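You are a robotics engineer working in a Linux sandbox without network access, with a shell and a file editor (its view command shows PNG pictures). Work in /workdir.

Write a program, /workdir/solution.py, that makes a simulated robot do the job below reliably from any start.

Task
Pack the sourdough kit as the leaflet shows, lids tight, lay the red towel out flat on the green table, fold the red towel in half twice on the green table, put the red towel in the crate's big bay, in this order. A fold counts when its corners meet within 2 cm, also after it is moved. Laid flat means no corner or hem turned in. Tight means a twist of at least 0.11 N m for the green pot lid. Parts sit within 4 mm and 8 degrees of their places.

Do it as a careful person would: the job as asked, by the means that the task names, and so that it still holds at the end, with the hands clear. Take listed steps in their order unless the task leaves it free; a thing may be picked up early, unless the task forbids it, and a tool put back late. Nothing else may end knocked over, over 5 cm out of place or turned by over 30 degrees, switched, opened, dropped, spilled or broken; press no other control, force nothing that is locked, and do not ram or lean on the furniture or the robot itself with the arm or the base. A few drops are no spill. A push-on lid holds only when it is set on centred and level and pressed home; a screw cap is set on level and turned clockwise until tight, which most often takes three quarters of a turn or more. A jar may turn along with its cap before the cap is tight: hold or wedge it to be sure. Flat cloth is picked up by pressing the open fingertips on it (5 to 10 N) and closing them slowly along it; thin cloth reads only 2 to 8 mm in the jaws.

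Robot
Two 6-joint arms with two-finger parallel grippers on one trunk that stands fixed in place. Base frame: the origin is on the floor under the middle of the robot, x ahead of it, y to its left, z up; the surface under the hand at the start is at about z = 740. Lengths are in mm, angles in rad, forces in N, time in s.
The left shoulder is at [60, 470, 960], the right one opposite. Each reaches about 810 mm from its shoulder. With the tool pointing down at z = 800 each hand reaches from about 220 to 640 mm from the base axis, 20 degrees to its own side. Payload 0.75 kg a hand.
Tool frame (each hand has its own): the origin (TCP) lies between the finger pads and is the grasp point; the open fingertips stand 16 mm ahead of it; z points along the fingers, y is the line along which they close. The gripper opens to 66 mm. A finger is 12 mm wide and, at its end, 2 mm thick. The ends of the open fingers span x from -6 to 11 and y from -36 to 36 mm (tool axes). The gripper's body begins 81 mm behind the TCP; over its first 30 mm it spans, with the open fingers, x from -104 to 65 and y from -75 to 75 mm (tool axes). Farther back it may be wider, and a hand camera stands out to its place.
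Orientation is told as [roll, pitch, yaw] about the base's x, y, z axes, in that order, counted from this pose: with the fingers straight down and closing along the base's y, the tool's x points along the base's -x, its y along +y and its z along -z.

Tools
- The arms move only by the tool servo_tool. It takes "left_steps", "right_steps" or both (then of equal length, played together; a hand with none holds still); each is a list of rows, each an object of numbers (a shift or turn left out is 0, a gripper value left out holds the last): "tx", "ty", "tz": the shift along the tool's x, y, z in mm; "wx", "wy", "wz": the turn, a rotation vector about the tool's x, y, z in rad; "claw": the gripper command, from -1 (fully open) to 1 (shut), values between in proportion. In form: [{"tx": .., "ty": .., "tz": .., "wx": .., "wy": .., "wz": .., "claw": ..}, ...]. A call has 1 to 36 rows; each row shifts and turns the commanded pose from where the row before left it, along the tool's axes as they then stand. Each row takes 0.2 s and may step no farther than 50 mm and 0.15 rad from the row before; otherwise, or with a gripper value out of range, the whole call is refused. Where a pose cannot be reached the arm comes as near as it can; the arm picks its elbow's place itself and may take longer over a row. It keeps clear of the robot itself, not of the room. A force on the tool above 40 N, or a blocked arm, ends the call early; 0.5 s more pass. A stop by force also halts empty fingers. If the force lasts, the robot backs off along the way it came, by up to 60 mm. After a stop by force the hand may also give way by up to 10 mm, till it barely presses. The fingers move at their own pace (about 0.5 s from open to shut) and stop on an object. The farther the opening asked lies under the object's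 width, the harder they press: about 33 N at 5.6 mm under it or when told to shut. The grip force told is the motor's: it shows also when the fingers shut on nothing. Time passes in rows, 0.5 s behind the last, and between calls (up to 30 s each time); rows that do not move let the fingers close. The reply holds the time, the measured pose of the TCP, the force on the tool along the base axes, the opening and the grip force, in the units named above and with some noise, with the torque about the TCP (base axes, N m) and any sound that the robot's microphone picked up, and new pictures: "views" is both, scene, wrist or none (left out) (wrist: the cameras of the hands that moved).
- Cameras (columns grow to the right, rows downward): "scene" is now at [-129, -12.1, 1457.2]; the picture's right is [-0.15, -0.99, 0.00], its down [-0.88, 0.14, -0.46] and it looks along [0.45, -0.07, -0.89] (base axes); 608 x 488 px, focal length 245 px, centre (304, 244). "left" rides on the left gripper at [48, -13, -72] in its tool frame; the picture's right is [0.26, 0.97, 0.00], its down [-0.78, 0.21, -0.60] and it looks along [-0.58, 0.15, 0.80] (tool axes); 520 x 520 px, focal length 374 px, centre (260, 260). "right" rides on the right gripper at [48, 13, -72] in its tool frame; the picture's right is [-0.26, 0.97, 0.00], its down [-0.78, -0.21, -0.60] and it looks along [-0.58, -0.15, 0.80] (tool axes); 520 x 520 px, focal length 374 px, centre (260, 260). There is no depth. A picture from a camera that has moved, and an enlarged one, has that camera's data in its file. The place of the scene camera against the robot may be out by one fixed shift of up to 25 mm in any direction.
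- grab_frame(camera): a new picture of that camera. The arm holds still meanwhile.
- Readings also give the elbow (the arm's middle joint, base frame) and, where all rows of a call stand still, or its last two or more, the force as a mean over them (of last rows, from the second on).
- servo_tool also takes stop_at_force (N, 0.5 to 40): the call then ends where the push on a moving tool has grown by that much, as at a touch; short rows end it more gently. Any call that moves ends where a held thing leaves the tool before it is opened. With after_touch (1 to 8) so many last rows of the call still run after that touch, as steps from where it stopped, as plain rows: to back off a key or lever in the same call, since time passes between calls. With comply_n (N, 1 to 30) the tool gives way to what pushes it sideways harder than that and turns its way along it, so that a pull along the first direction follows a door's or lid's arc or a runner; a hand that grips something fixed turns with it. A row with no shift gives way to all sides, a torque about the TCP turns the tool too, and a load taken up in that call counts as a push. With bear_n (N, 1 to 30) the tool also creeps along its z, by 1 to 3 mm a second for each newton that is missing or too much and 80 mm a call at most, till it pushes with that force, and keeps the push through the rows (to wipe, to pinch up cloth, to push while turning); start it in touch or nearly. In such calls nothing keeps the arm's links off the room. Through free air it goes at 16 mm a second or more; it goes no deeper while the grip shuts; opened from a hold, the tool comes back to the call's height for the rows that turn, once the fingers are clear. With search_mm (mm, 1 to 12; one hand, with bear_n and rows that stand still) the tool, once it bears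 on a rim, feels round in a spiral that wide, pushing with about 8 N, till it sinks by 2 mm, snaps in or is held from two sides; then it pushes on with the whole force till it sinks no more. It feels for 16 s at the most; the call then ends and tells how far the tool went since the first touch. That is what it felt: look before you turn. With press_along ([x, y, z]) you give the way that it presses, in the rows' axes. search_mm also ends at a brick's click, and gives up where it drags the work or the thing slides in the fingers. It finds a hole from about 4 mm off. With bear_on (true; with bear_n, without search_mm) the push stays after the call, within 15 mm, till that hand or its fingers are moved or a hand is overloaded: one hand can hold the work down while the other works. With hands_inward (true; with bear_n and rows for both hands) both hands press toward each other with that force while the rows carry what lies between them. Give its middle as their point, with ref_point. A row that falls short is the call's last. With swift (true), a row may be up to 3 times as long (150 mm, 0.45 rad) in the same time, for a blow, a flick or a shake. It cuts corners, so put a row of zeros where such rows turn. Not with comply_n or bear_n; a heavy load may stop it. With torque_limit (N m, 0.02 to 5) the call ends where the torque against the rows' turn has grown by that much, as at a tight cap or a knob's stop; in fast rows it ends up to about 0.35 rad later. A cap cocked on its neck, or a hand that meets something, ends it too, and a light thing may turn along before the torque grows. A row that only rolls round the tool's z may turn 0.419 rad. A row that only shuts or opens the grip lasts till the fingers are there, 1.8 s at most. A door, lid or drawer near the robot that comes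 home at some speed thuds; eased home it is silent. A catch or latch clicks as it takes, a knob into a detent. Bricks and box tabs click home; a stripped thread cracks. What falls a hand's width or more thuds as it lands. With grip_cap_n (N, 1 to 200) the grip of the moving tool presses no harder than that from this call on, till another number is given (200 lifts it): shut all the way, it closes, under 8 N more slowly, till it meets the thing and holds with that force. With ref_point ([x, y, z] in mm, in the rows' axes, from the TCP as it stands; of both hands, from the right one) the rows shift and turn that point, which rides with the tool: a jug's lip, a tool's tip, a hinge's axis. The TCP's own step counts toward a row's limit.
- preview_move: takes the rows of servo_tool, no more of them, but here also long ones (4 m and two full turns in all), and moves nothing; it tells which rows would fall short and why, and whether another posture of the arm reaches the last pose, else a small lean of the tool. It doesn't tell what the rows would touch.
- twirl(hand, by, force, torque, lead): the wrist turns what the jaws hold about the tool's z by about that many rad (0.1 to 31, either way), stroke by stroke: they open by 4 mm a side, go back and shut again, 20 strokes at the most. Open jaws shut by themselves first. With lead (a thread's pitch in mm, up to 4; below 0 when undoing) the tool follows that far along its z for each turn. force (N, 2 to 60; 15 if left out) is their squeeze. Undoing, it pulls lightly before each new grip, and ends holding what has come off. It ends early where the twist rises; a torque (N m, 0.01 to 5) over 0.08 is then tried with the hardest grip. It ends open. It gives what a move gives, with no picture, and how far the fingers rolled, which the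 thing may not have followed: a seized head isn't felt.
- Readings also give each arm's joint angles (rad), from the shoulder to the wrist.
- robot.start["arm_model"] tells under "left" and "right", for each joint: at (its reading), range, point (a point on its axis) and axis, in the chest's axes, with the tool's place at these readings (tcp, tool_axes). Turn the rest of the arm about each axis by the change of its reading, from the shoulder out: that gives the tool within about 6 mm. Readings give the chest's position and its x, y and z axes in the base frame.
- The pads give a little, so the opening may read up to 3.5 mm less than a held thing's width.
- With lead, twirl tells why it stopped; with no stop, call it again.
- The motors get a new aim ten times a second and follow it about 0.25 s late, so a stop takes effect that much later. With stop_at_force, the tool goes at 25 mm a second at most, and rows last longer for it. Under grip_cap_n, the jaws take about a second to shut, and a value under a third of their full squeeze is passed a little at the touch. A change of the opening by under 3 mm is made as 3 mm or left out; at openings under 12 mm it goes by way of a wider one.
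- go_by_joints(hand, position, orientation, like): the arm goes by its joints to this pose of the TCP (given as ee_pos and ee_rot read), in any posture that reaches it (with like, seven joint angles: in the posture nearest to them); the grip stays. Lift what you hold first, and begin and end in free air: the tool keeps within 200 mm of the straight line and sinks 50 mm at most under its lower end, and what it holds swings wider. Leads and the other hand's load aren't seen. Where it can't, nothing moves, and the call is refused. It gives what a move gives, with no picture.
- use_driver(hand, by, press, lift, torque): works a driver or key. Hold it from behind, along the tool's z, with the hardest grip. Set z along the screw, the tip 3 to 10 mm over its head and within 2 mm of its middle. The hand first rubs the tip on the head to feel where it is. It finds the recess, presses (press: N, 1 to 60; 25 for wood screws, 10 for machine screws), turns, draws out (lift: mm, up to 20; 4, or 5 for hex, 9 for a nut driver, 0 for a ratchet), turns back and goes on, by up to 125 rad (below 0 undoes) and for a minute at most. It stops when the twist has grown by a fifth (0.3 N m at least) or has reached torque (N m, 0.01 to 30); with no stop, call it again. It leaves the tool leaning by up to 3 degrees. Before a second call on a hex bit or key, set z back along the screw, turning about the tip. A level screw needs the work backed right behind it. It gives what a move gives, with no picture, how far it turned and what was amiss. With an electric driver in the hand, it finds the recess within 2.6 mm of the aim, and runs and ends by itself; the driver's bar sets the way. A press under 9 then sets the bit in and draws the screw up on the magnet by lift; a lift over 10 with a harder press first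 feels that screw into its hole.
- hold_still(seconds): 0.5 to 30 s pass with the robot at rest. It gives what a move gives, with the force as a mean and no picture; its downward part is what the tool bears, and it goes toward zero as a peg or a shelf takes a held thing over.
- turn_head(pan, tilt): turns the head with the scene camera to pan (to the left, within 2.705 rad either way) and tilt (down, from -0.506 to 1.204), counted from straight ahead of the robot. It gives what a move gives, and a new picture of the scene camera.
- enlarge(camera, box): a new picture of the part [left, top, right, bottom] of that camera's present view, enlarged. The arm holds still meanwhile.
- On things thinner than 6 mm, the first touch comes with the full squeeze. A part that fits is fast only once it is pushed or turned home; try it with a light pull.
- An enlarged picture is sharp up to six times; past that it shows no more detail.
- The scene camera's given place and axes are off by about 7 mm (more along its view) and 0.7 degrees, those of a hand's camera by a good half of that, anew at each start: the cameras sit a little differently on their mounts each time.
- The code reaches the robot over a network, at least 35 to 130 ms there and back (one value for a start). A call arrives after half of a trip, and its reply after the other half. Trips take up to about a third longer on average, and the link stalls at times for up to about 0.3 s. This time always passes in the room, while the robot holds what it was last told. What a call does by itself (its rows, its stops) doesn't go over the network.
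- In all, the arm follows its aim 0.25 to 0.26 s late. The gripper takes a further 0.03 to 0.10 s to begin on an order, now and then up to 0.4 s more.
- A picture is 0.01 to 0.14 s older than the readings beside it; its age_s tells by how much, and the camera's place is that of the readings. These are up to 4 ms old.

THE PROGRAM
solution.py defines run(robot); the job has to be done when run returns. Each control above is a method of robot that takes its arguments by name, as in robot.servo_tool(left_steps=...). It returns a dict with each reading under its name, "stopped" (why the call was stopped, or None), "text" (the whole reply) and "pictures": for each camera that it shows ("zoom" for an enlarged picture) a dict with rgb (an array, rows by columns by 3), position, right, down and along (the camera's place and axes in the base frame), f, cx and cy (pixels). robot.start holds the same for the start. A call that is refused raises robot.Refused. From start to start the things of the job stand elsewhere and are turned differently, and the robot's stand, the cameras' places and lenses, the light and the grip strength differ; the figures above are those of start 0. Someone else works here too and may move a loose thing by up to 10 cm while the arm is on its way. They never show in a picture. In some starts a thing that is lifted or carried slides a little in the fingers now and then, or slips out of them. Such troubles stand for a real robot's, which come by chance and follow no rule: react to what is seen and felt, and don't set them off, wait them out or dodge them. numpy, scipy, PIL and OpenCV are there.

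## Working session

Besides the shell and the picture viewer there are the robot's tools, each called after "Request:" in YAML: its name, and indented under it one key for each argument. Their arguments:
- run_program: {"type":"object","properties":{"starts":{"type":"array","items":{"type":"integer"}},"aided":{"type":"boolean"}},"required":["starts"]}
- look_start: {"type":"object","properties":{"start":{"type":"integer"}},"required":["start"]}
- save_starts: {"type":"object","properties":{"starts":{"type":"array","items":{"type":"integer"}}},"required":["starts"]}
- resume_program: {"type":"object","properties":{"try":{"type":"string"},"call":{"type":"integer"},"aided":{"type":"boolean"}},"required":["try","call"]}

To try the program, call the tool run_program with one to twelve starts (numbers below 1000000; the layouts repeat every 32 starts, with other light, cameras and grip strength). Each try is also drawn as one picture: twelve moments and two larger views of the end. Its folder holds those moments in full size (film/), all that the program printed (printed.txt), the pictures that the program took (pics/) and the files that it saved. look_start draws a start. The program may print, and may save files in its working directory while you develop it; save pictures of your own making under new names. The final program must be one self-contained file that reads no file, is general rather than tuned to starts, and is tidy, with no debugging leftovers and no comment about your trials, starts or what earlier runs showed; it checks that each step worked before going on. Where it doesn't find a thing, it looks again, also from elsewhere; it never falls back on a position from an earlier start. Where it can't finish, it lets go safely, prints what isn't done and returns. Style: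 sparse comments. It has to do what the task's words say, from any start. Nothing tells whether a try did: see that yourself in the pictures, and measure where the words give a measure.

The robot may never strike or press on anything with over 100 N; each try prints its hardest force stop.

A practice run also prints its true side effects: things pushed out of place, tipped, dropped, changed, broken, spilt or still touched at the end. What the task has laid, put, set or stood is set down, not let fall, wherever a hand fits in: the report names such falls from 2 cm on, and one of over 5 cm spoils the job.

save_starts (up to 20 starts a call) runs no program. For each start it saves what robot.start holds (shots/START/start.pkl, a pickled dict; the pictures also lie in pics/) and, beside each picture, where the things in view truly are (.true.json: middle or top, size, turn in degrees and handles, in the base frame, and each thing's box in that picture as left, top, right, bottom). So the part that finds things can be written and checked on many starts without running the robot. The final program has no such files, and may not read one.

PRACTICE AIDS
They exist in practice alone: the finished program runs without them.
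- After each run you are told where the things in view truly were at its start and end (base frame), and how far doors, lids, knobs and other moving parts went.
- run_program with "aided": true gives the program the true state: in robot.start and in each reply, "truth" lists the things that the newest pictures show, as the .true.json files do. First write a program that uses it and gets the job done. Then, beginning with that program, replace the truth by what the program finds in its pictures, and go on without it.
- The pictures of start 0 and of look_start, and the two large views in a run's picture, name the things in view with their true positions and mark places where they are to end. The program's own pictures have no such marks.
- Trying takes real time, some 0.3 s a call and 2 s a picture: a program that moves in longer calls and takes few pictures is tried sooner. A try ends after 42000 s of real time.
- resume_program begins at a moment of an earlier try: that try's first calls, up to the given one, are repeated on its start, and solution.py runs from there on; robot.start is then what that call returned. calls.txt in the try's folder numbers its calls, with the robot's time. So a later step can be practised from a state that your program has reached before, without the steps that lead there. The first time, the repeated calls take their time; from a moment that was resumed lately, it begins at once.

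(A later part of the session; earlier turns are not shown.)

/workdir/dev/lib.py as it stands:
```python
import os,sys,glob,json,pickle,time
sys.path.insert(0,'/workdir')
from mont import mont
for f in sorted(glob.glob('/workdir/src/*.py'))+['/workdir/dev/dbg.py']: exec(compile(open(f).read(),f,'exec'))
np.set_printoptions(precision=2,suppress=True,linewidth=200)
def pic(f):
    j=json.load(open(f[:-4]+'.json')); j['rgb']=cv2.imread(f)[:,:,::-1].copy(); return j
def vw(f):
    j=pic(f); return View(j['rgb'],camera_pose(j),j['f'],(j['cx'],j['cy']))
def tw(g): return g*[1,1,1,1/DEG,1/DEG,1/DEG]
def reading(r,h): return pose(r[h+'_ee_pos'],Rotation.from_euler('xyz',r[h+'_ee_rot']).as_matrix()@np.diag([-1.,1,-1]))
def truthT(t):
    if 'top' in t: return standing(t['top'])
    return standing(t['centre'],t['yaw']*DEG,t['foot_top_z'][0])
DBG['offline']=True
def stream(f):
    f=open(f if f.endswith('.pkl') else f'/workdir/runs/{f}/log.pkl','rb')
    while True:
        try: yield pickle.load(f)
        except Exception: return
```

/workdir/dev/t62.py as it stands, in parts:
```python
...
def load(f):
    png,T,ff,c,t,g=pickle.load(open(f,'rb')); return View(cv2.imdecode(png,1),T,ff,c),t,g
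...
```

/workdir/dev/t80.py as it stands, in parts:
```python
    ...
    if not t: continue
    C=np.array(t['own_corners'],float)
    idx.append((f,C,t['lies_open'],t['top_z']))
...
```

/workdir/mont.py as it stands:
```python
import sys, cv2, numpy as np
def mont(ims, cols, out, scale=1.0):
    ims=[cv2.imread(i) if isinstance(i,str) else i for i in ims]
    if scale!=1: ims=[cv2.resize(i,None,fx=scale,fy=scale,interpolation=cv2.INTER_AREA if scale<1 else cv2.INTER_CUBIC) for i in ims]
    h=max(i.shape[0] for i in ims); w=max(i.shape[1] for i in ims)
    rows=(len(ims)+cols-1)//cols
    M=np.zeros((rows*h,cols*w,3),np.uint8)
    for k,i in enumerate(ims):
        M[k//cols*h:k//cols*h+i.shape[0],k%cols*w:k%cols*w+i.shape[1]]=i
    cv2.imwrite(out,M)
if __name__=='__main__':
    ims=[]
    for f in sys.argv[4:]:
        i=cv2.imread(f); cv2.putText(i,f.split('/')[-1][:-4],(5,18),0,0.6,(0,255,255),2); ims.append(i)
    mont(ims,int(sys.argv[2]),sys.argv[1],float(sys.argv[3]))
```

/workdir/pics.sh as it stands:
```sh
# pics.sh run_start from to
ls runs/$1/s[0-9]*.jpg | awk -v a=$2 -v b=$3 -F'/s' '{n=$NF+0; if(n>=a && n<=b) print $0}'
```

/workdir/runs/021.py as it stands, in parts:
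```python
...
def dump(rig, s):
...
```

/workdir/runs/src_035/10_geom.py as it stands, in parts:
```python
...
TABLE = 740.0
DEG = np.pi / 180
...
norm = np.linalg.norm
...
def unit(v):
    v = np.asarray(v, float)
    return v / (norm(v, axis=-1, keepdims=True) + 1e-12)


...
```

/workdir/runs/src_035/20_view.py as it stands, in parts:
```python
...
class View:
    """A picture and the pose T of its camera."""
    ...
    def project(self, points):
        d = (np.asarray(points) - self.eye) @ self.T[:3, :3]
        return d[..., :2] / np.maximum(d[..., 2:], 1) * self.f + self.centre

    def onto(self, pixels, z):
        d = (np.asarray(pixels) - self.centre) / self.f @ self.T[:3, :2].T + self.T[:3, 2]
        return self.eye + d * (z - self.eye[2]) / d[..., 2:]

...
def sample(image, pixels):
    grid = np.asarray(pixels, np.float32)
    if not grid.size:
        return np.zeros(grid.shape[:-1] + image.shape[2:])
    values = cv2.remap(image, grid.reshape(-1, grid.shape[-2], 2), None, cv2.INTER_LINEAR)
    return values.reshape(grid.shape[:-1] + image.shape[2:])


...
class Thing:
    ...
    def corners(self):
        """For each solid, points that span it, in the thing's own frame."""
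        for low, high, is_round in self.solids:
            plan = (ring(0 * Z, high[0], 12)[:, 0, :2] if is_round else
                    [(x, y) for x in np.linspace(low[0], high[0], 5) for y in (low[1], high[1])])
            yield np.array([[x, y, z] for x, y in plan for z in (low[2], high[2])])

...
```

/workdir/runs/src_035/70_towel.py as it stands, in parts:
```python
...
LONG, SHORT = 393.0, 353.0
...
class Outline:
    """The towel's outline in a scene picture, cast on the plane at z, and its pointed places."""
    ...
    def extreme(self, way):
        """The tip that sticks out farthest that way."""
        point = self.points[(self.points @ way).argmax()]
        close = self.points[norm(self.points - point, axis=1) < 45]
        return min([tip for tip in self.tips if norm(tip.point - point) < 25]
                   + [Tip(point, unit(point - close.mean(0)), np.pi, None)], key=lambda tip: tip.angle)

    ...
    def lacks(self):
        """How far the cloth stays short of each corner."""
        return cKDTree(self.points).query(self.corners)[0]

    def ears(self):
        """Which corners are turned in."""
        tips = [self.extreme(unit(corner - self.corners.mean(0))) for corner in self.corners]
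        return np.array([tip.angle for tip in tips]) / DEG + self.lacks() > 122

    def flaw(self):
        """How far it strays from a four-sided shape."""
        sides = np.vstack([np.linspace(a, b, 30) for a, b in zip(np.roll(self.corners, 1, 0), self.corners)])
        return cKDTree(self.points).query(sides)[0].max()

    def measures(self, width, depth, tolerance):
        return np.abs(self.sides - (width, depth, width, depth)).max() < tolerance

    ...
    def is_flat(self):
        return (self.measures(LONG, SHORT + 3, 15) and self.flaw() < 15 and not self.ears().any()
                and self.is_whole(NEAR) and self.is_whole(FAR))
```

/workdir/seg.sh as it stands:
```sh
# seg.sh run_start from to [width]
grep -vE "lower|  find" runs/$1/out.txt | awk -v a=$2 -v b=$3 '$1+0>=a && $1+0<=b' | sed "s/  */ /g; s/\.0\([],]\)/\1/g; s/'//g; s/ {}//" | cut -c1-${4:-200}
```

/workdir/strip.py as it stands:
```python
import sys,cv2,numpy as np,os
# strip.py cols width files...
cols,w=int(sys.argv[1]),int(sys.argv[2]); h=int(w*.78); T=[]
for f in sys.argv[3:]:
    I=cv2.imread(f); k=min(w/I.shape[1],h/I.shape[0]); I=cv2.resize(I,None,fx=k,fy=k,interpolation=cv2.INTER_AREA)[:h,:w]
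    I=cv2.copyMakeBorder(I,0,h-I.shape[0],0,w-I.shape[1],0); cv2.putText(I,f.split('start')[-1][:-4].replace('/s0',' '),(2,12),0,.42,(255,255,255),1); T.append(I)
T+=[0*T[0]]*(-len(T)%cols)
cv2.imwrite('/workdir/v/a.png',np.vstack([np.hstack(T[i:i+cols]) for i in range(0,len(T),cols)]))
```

```bash
cd /workdir/dev; export OMP_NUM_THREADS=1; cat >> lib.py <<'E'
def loadv(f):
    if not f.endswith('.pkl'): a,b,c=f.split('/'); f='/workdir/runs/%s_start%s/v%04d.pkl'%(a,b,int(c))
    png,T,fo,c,t,g=pickle.load(open(f,'rb')); return View(cv2.imdecode(png,1),T,fo,c),t,(g if g is not None else 0*Z)
def ortho(v,centre,half,z,k=1.4):
    n=int(2*half*k); a=np.linspace(half,-half,n); P=np.stack(np.broadcast_arrays(centre[0]+a[:,None],centre[1]+a[None],z),-1)
    I=np.uint8(np.clip(sample(v.rgb,v.project(P))*150/v.light,0,255))[...,::-1].copy()
    return I,lambda p:tuple(int(x) for x in ((centre[1]-p[1]+half)*k,(centre[0]-p[0]+half)*k))
def grid(T,cols):
    T=T+[0*T[0]]*(-len(T)%cols); cv2.imwrite('/workdir/v/a.png',np.vstack([np.hstack(T[i:i+cols]) for i in range(0,len(T),cols)]))
E
cat > t81.py <<'E'
from lib import *
T=[]
for f in sys.argv[1:]:
    v,t,g=loadv(f); o=Outline(v,TABLE+8); I,px=ortho(v,o.corners.mean(0),140,TABLE+8)
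    C=np.array(t['own_corners'])+g; gp=max(norm(a-b) for a in C for b in C)
    for k,c in enumerate(C[np.argsort(C[:,2])]): cv2.circle(I,px(v.onto(v.project(c),TABLE+8)),2,[(0,0,0),(255,0,0),(0,255,0),(255,255,255)][k],-1)
    cv2.putText(I,'%s gap %d'%(f,gp),(2,14),0,.5,(255,255,255),1); T.append(I)
    print(f,int(gp),o.sides,'%.1f %.3f'%(o.flaw(),o.area),np.int32(C[np.argsort(C[:,2])]-C.mean(0)).tolist())
grid(T,4)
E
grep -h "GAP seen" ../runs/035_start{3,6,9}/out.txt; python3 t81.py 035/0/389 035/0/424 035/2/361 035/2/396 035/4/385 035/4/420 035/7/450 031/34/1108 031/48/1147 031/48/1259 031/50/1134 031/48/1077
```

```text
294 525s GAP seen A 269 True
326 577s GAP seen B 264 True
310 538s GAP seen A 269 False
035/0/389 17 [179.06 203.12 180.51 197.12] 12.3 0.258 [[6, 2, 0], [1, -9, 0], [-10, 4, 0], [2, 1, 1]]
035/0/424 12 [203.91 189.45 202.05 194.08] 11.8 0.280 [[0, -2, 0], [-1, 1, 0], [-4, 0, 0], [7, 0, 0]]
035/2/361 24 [179.03 200.06 177.58 191.96] 5.8 0.252 [[-10, 6, -3], [2, -1, -1], [-1, 2, 1], [9, -6, 4]]
035/2/396 13 [202.67 187.68 187.28 187.91] 10.2 0.263 [[-2, -3, -6], [0, 1, -3], [0, 0, 4], [3, 2, 5]]
035/4/385 16 [177.   195.3  179.13 193.38] 6.4 0.250 [[4, -3, -1], [-9, 4, -1], [4, -1, 0], [1, 1, 1]]
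035/4/420 7 [198.66 181.69 201.26 184.76] 8.9 0.263 [[1, 2, -1], [-2, -3, -1], [0, 0, 0], [0, 1, 2]]
035/7/450 31 [197.18 173.33 213.53 195.79] 25.6 0.265 [[-17, 12, -1], [-4, -7, -1], [11, -2, -1], [10, -1, 3]]
031/34/1108 21 [168.04 205.74 193.21 191.7 ] 19.6 0.254 [[6, -7, 0], [-2, -7, 0], [-11, 4, 0], [8, 10, 2]]
031/48/1147 22 [178.21 197.48 187.8  203.52] 10.3 0.263 [[-6, 3, -3], [-8, 8, 0], [7, -7, 1], [6, -5, 2]]
031/48/1259 22 [181.05 192.89 187.8  204.86] 12.8 0.263 [[-6, 5, -3], [-6, 9, -1], [8, -8, 1], [4, -6, 3]]
031/50/1134 28 [169.3  210.19 197.92 194.72] 6.1 0.266 [[5, 9, -3], [-16, -10, -3], [6, 0, -1], [5, 1, 9]]
031/48/1077 31 [174.3  190.7  186.69 193.41] 13.1 0.250 [[-14, 12, -1], [9, -7, 0], [9, -8, 0], [-5, 3, 0]]
```

View /workdir/v/a.png

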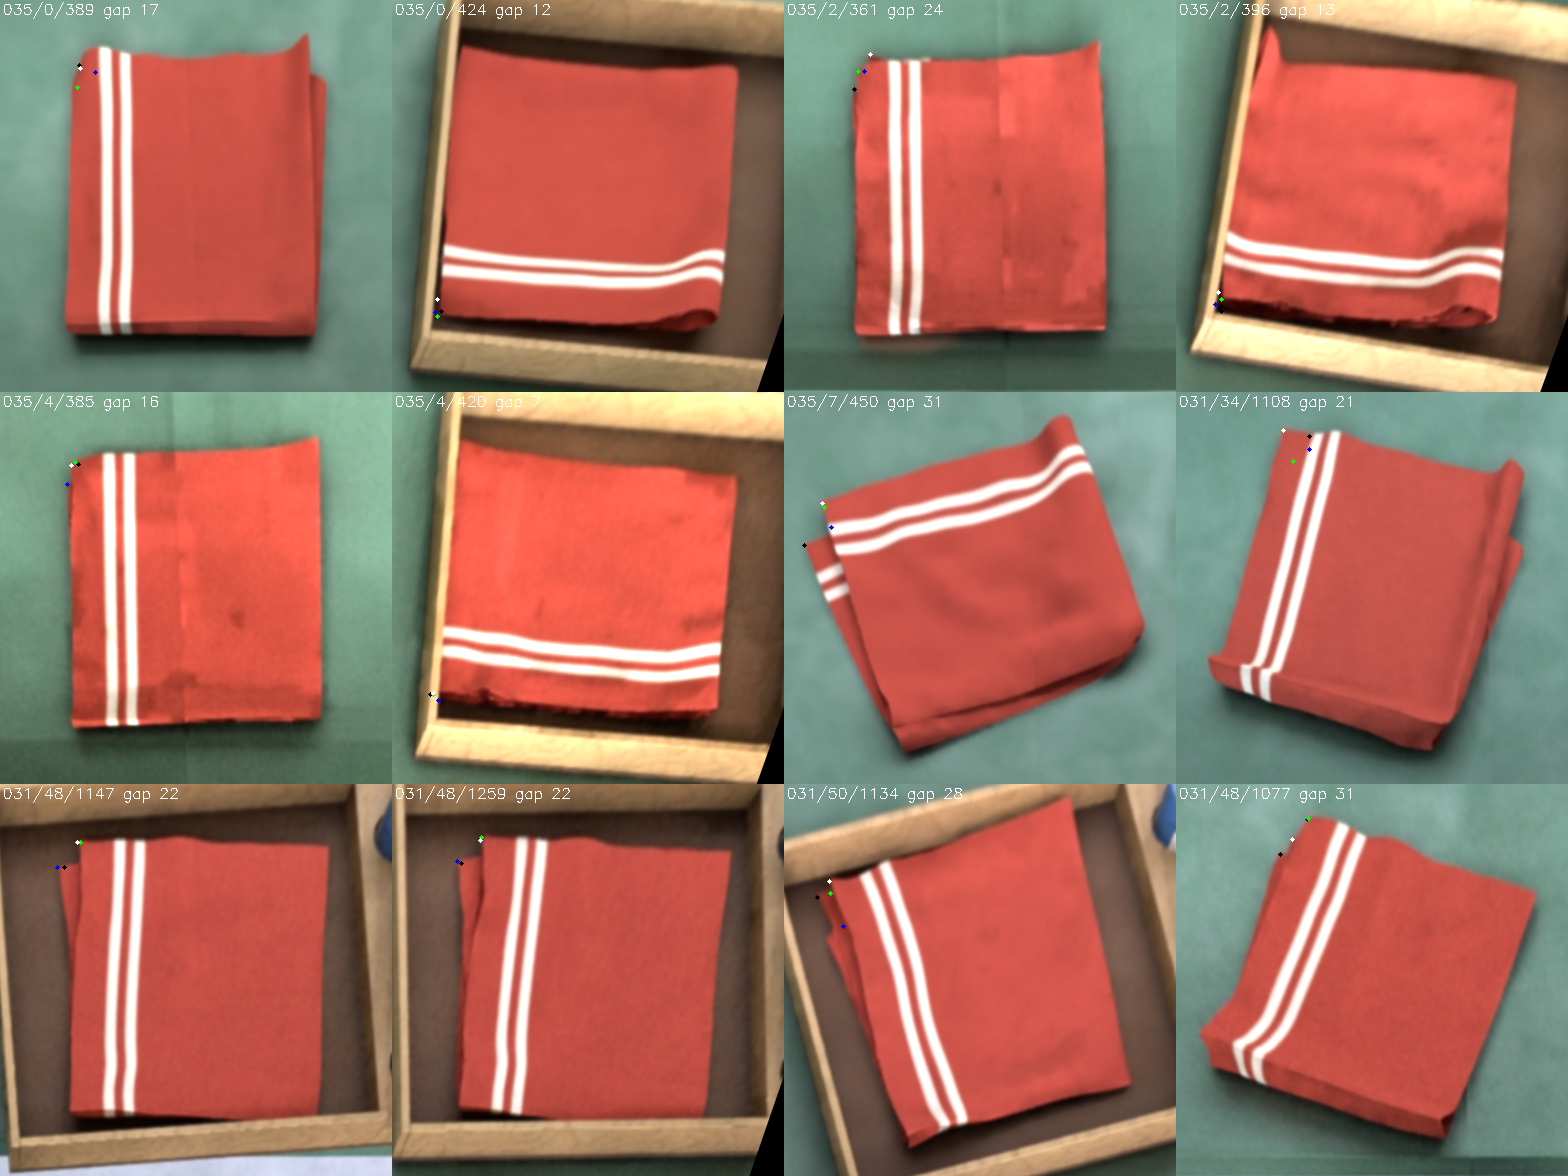

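```bash
cd /workdir; for s in 6 7 8 9 11 12 13 15; do echo "== $s"; grep -E "REGRIP|SPREAD|TROUBLE|CHECKPOINT|FOLD2" runs/035_start$s/out.txt | awk '{printf "%s:%s %s %s %s; ", $1,substr($3,1,4),substr($4,1,5),substr($5,1,1),substr($6,1,4)}' | sed 's/  */ /g' | cut -c1-700; echo; done; python3 strip.py 4 380 $(bash pics.sh 035_start6 345 395 | grep look | head -8)
```

```text
== 6
156:CHEC aside ; 173:REGR left F []; 198:REGR left T [1]; 223:SPRE N ; 265:CHEC flat ; 299:CHEC fold1 ; 299:FOLD B r 2067; 326:TOWE TROUB t seco; 335:CHEC aside ; 352:REGR right F []; 367:REGR left F []; 378:REGR left F []; 380:TROU the t cann; 391:REGR left F []; 393:TROU the t cann; 404:REGR left F []; 406:TROU the t cann; 417:REGR left F []; 419:TROU the t cann; 430:REGR left F []; 432:TROU the t cann; 443:REGR left F []; 445:TROU the t cann; 456:REGR left F []; 458:TROU the t cann; 469:REGR left F []; 471:TROU the t cann; 482:REGR left F []; 484:TROU the t cann; 495:REGR left F []; 497:TROU the t cann; 508:REGR left F []; 510:TROU the t cann; 

== 7
137:CHEC aside ; 154:REGR right F []; 175:REGR left T [3]; 194:REGR right F []; 199:TROU the t cann; 210:REGR right F []; 212:TROU the t cann; 223:REGR right F []; 241:REGR left F []; 252:REGR left F []; 273:REGR right T [13]; 293:REGR right T [7]; 315:REGR left T [24]; 341:SPRE N ; 383:CHEC flat ; 417:CHEC fold1 ; 417:FOLD A r 4401; 450:CHEC fold2 ; 488:TOWE TROUB t towe; 

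== 8
197:CHEC aside ; 214:REGR left F []; 230:TROU the t slip; 242:REGR left F []; 265:REGR right F []; 287:REGR left F []; 307:REGR right F []; 336:REGR right T [4]; 369:SPRE N ; 396:SPRE F ; 446:CHEC flat ; 480:TOWE TROUB t firs; 489:CHEC aside ; 507:REGR left F []; 531:REGR right T [10]; 558:SPRE N ; 

== 9
136:CHEC aside ; 153:REGR left F []; 175:REGR right T [4]; 201:SPRE N ; 243:CHEC flat ; 277:CHEC fold1 ; 277:FOLD A r 2046; 310:TOWE TROUB t seco; 339:CHEC aside ; 357:REGR right F []; 373:REGR left F []; 384:REGR left F []; 401:REGR right F []; 412:REGR right F []; 440:REGR right T [6]; 467:SPRE N ; 498:SPRE F ; 524:SPRE N ; 

== 11
204:CHEC aside ; 221:REGR right F []; 242:REGR left F []; 265:REGR right T [6]; 291:SPRE N ; 321:SPRE F ; 369:SPRE N ; 411:SPRE X ; 435:SPRE X ; 459:SPRE X ; 501:SPRE F ; 541:CHEC flat ; 578:TOWE TROUB t firs; 587:CHEC aside ; 

== 12
178:CHEC aside ; 195:REGR left F []; 218:REGR right T [4]; 244:SPRE N ; 276:SPRE F ; 300:SPRE N ; 332:SPRE F ; 376:SPRE N ; 418:SPRE X ; 442:SPRE X ; 488:REGR right F []; 512:REGR left T [1]; 538:SPRE N ; 580:SPRE F ; 602:SPRE N ; 

== 13
210:CHEC aside ; 227:REGR left F []; 251:SPRE N ; 291:SPRE X ; 316:SPRE X ; 366:REGR right F []; 389:REGR left T [8]; 409:REGR right F []; 414:TROU the t cann; 425:REGR right F []; 444:REGR left F []; 467:REGR left T [9]; 501:SPRE N ; 546:SPRE X ; 571:SPRE X ; 

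== 15
169:CHEC aside ; 186:REGR left F []; 208:REGR left T [0]; 228:REGR right F []; 250:REGR right T [2]; 271:REGR left F []; 291:REGR right F []; 316:REGR left T [14]; 349:SPRE N ; 391:SPRE X ; 415:SPRE X ; 439:SPRE X ; 481:SPRE X ; 531:CHEC flat ; 
```

View /workdir/v/a.png

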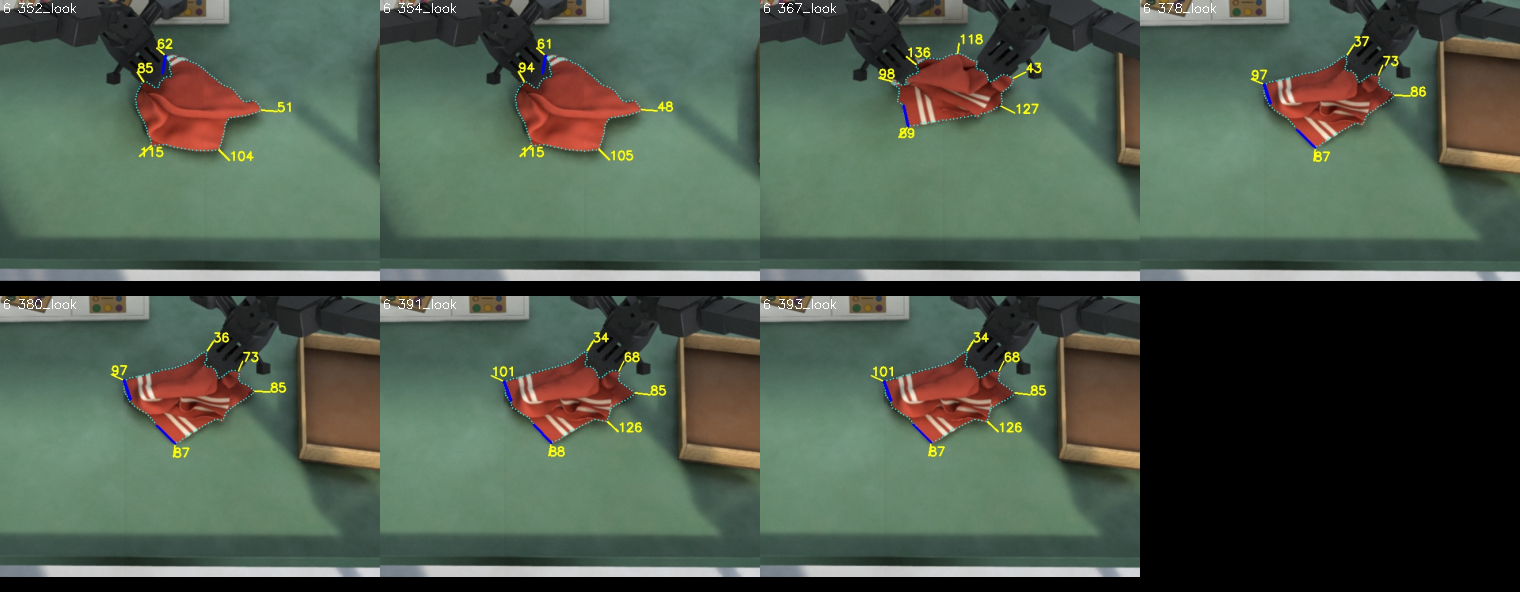

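```bash
cd /workdir; cat > dev/t82.py <<'E'
# looks at NEATEN decisions (and the look right after each spread)
from lib import *
import re
T=[]
for run in sys.argv[2:]:
    a,b=run.split('/'); d='../runs/%s_start%s'%(a,b); L=open(d+'/out.txt').read().splitlines()
    for i,l in enumerate(L):
        if 'NEATEN' in l:
            n=int(l.split()[0]); v,t,g=loadv('%s/%d'%(run,n)); o=Outline(v); I,px=ortho(v,o.corners.mean(0),240,TABLE+2,.54)
            nxt=L[i+1].split()[-1][:4]
            cv2.putText(I,'%s/%d %s'%(b,n,nxt),(2,12),0,.45,(255,255,255),1); T.append(I)
            for k in np.flatnonzero(o.ears()): cv2.circle(I,px(o.corners[k]),4,(0,255,255),1)
grid(T,int(sys.argv[1]))
E
cd dev; OMP_NUM_THREADS=1 python3 t82.py 7 035/8 035/9 035/11 035/12 035/13 035/15
```

```text
(no output)
```

View /workdir/v/a.png

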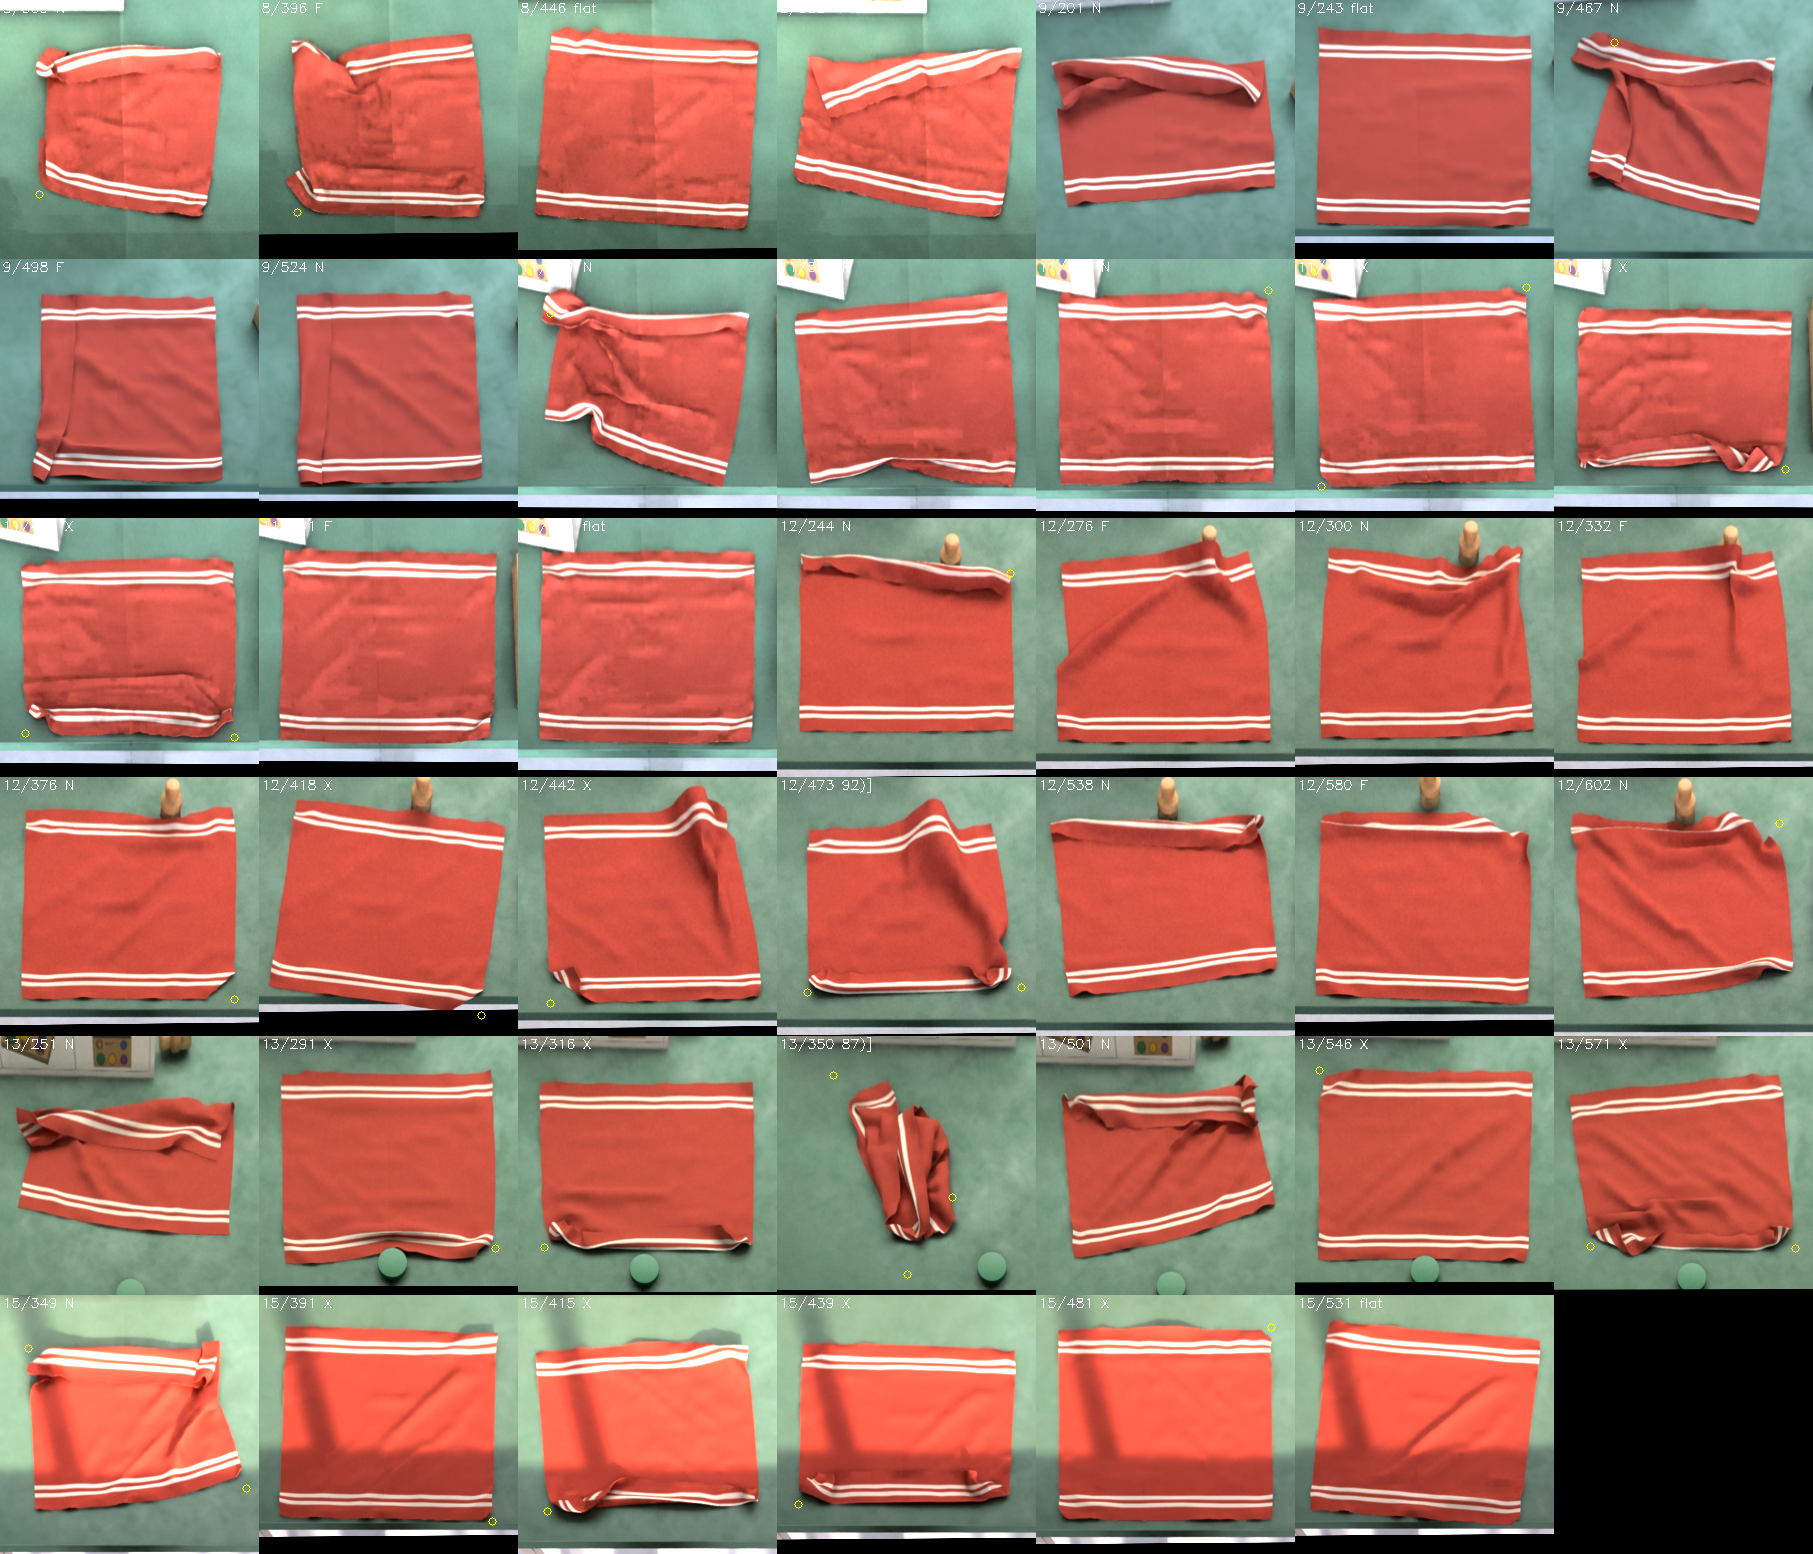

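```bash
cd /workdir/dev; cat > t83.py <<'E'
from lib import *
T=[]
for spec in sys.argv[1:]:
    a,b,n0,n1,k=spec.split('/'); k=int(k)
    fs=[f for f in sorted(glob.glob('../runs/%s_start%s/v[0-9]*.pkl'%(a,b))) if int(n0)<=int(f[-8:-4])<=int(n1)][-4:]
    for f in fs:
        v,t,g=loadv(f); o=Outline(v); c=o.corners[k]+25*unit(o.corners.mean(0)-o.corners[k]); I,px=ortho(v,c,50,TABLE+2,2)
        C=np.array(t['own_corners'])+g; p=C[norm(C-o.corners[k],axis=1).argmin()]
        cv2.circle(I,px(v.onto(v.project(p),TABLE+2)),2,(255,0,0),-1); cv2.circle(I,px(o.corners[k]),3,(0,255,255),1)
        tip=o.extreme(unit(o.corners[k]-o.corners.mean(0)))
        cv2.putText(I,'%s/%s z%d l%d a%d'%(b,f[-7:-4],p[2]-TABLE,o.lacks()[k],tip.angle/DEG),(2,12),0,.45,(0,0,0),1); T.append(I)
    T+=[0*T[0]]*(4-len(fs))
grid(T,8)
E
OMP_NUM_THREADS=1 python3 t83.py 035/11/380/411/3 035/11/380/411/1 035/13/520/546/2 035/15/360/391/0 035/15/450/481/1 035/11/335/369/1 035/8/410/446/2 035/12/345/376/0; cd ..; bash seg.sh 035_start15 349 392 170 | grep -v CLOTH | head -40
```

```text
349 570s look area 0.734 flaw 27.4 [392.6 272.4 331.9 309.1] [[356, -187], [618, -115], [616, 216], [307, 201]] [([575, 219], 98), ([317, 203], 90), ([391, -180], 107), (
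349 570s NEATEN 1 [ True False True False] True False 391 False
349 570s SPREAD N
351 570s look area 0.734 flaw 27.4 [392.6 272.4 331.7 309. ] [[356, -187], [618, -115], [616, 216], [307, 201]] [([575, 219], 98), ([317, 203], 91), ([391, -180], 107), (
356 578s moved True [(left, array([ 0.7, -1. , 0.7]), 50.2, 0, [1, -0.5, 1.9]), (right, array([-1. , -0.2, 0.3]), 50.2, 0, [2.2, 0.8, 2.1])]
358 583s pinch left [368.3 169.3 742. ] lean 0 [-2.2 0.2 -1.2] 2.6 50.0 9
358 583s pinch right [ 426.4 -129. 742. ] lean 0 [-0.9 -3.5 -1.3] 2.6 50.0 9
360 588s moved True [(left, array([ 2.1, 0.4, -4.4]), 2.6, 11, [-4.9, 2.6, -4.8]), (right, array([-1.4, -0.3, 1.6]), 2.6, 34, [9.6, 7.5, 6.2])]
362 595s moved True [(left, array([ 3.4, 0.8, -0.9]), 2.6, 1, [-5.8, 6.4, -7.4]), (right, array([-0.6, -1.9, 0. ]), 2.6, 1, [-4.9, -6.6, -7.7])]
363 598s moved True [(left, array([ 3.7, 0.4, -1.8]), 2.6, 40, [-9.7, 4, -4.5]), (right, array([-2.3, 0.6, 2.3]), 2.6, 48, [0.2, 1, 3])]
364 600s moved True [(left, array([ 1.9, 0. , -2.1]), 2.6, 38, [1.2, -1.5, 2.9]), (right, array([-1.7, -1. , 0.1]), 2.6, 46, [-3.5, -1.7, 0.4])]
366 606s moved True [(left, array([ 2.9, -0.3, 1.1]), 2.6, 0, [1.8, -0.9, 1.4]), (right, array([ 0.9, -0.2, 0.7]), 2.6, 0, [2.4, 1.7, 0.1])]
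369 609s smoothed [(left, array([-18.8, 20.2, -0.9]), 50.2), (right, array([-19.3, -20.7, -0.6]), 49.8)]
373 615s look area 0.989 flaw 16.2 [393.7 348.9 392.7 354.3] [[253, -167], [602, -178], [615, 213], [261, 225]] [([614, 213], 85), ([264, 227], 91), ([272, -168], 120), (
377 624s pulled 6.1319747298863945 [(right, array([-3.2, -4.7, -1.1])), (left, array([ 1. , 1.3, -1.1]))]
378 626s smoothed [(right, array([-28.3, -30. , 0.4]), 62.4), (left, array([24.8, 22.9, 0.2]), 61.7)]
382 632s look area 0.997 flaw 16.8 [394.7 351.1 394.8 354.7] [[249, -170], [600, -181], [618, 212], [264, 223]] [([616, 213], 85), ([268, 226], 92), ([266, -170], 115), (
386 640s pulled 5.650554739685447 [(right, array([ 0.8, -0.1, -1. ])), (left, array([-2.6, 4.3, -1.4]))]
387 642s smoothed [(right, array([ 22.7, -21.3, 0.3]), 62.7), (left, array([-25.4, 30.9, 0.3]), 62.4)]
391 649s look area 0.994 flaw 11.9 [395.2 348.3 390.9 355.5] [[253, -168], [601, -176], [616, 213], [260, 226]] [([615, 213], 86), ([264, 226], 94), ([270, -168], 114), (
391 649s NEATEN -1 [ True False False False] True True 392 False
391 649s SPREAD X
```

View /workdir/v/a.png

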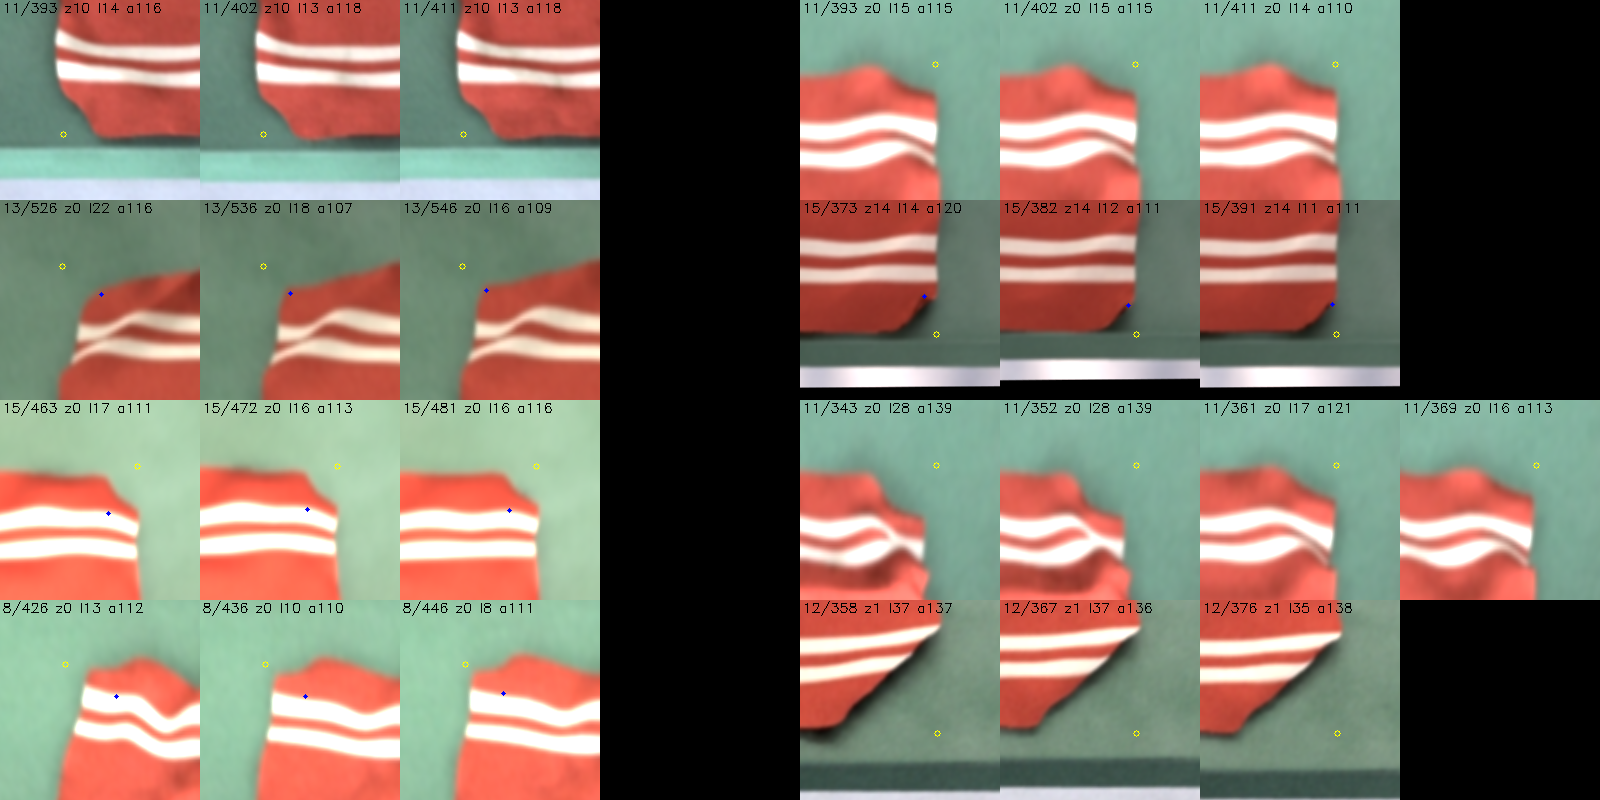

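```bash
cd /workdir/dev; cat > t84.py <<'E'
from lib import *
idx=pickle.load(open('idx.pkl','rb')); last=None; R=[]
for f,C,op,top in idx:
    if op<.9 or top>800 or (last is not None and np.abs(C-last).max()<2): continue
    last=C; v,t,g=loadv(f)
    try: o=Outline(v)
    except Trouble: continue
    if not o.measures(LONG,SHORT,22) or o.area<.93 or o.flaw()>30: continue
    C=C+g; P=np.array([C[norm(C-c,axis=1).argmin()] for c in o.corners]); A=v.onto(v.project(P),TABLE+2)
    A-=np.median(A-o.corners,0)
    for k in range(4):
        tip=o.extreme(unit(o.corners[k]-o.corners.mean(0)))
        ins=cv2.pointPolygonTest(np.float32(o.points[:,:2]),A[k,:2],True)
        I,px=ortho(v,o.corners[k]+25*unit(o.corners.mean(0)-o.corners[k]),45,TABLE+2,1.6); cv2.circle(I,px(A[k]),2,(255,0,0),-1)
        R.append((f[8:].replace('_start','/').replace('.pkl','').replace('v0',''),k,ins,P[k,2]-TABLE,tip.angle/DEG,o.lacks()[k],o.is_flat(),I))
pickle.dump(R,open('corners.pkl','wb')); print(len(R))
E
OMP_NUM_THREADS=1 python3 t84.py; cat > t85.py <<'E'
from lib import *
R=pickle.load(open('corners.pkl','rb'))
sc=np.array([r[4]+r[5] for r in R]); ins=np.array([r[2] for r in R]); z=np.array([r[3] for r in R]); far=np.array([r[1] in(1,2) for r in R])
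for a,b in zip([0,95,100,104,108,112,116,122,130],[95,100,104,108,112,116,122,130,300]):
    m=(sc>=a)&(sc<b); print(a,b,[(int((m&s&(ins<7)).sum()),int((m&s&(ins>=7)).sum())) for s in(~far,far)])
T=[]
for r in R:
    if r[2]>=7 and r[4]+r[5]<122 or 108<r[4]+r[5]<122: I=r[7].copy(); cv2.putText(I,r[0],(1,10),0,.4,(0,0,0)); cv2.putText(I,'i%d z%d a%d l%d'%r[2:6],(1,140),0,.4,(0,0,0)); T.append(I)
grid(T,11)
E
python3 t85.py
```

```text
640
0 95 [(115, 0), (129, 2)]
95 100 [(68, 0), (53, 0)]
100 104 [(54, 0), (40, 0)]
104 108 [(23, 0), (29, 0)]
108 112 [(13, 0), (15, 0)]
112 116 [(9, 0), (9, 0)]
116 122 [(6, 0), (17, 1)]
122 130 [(14, 0), (8, 1)]
130 300 [(10, 8), (12, 4)]
```

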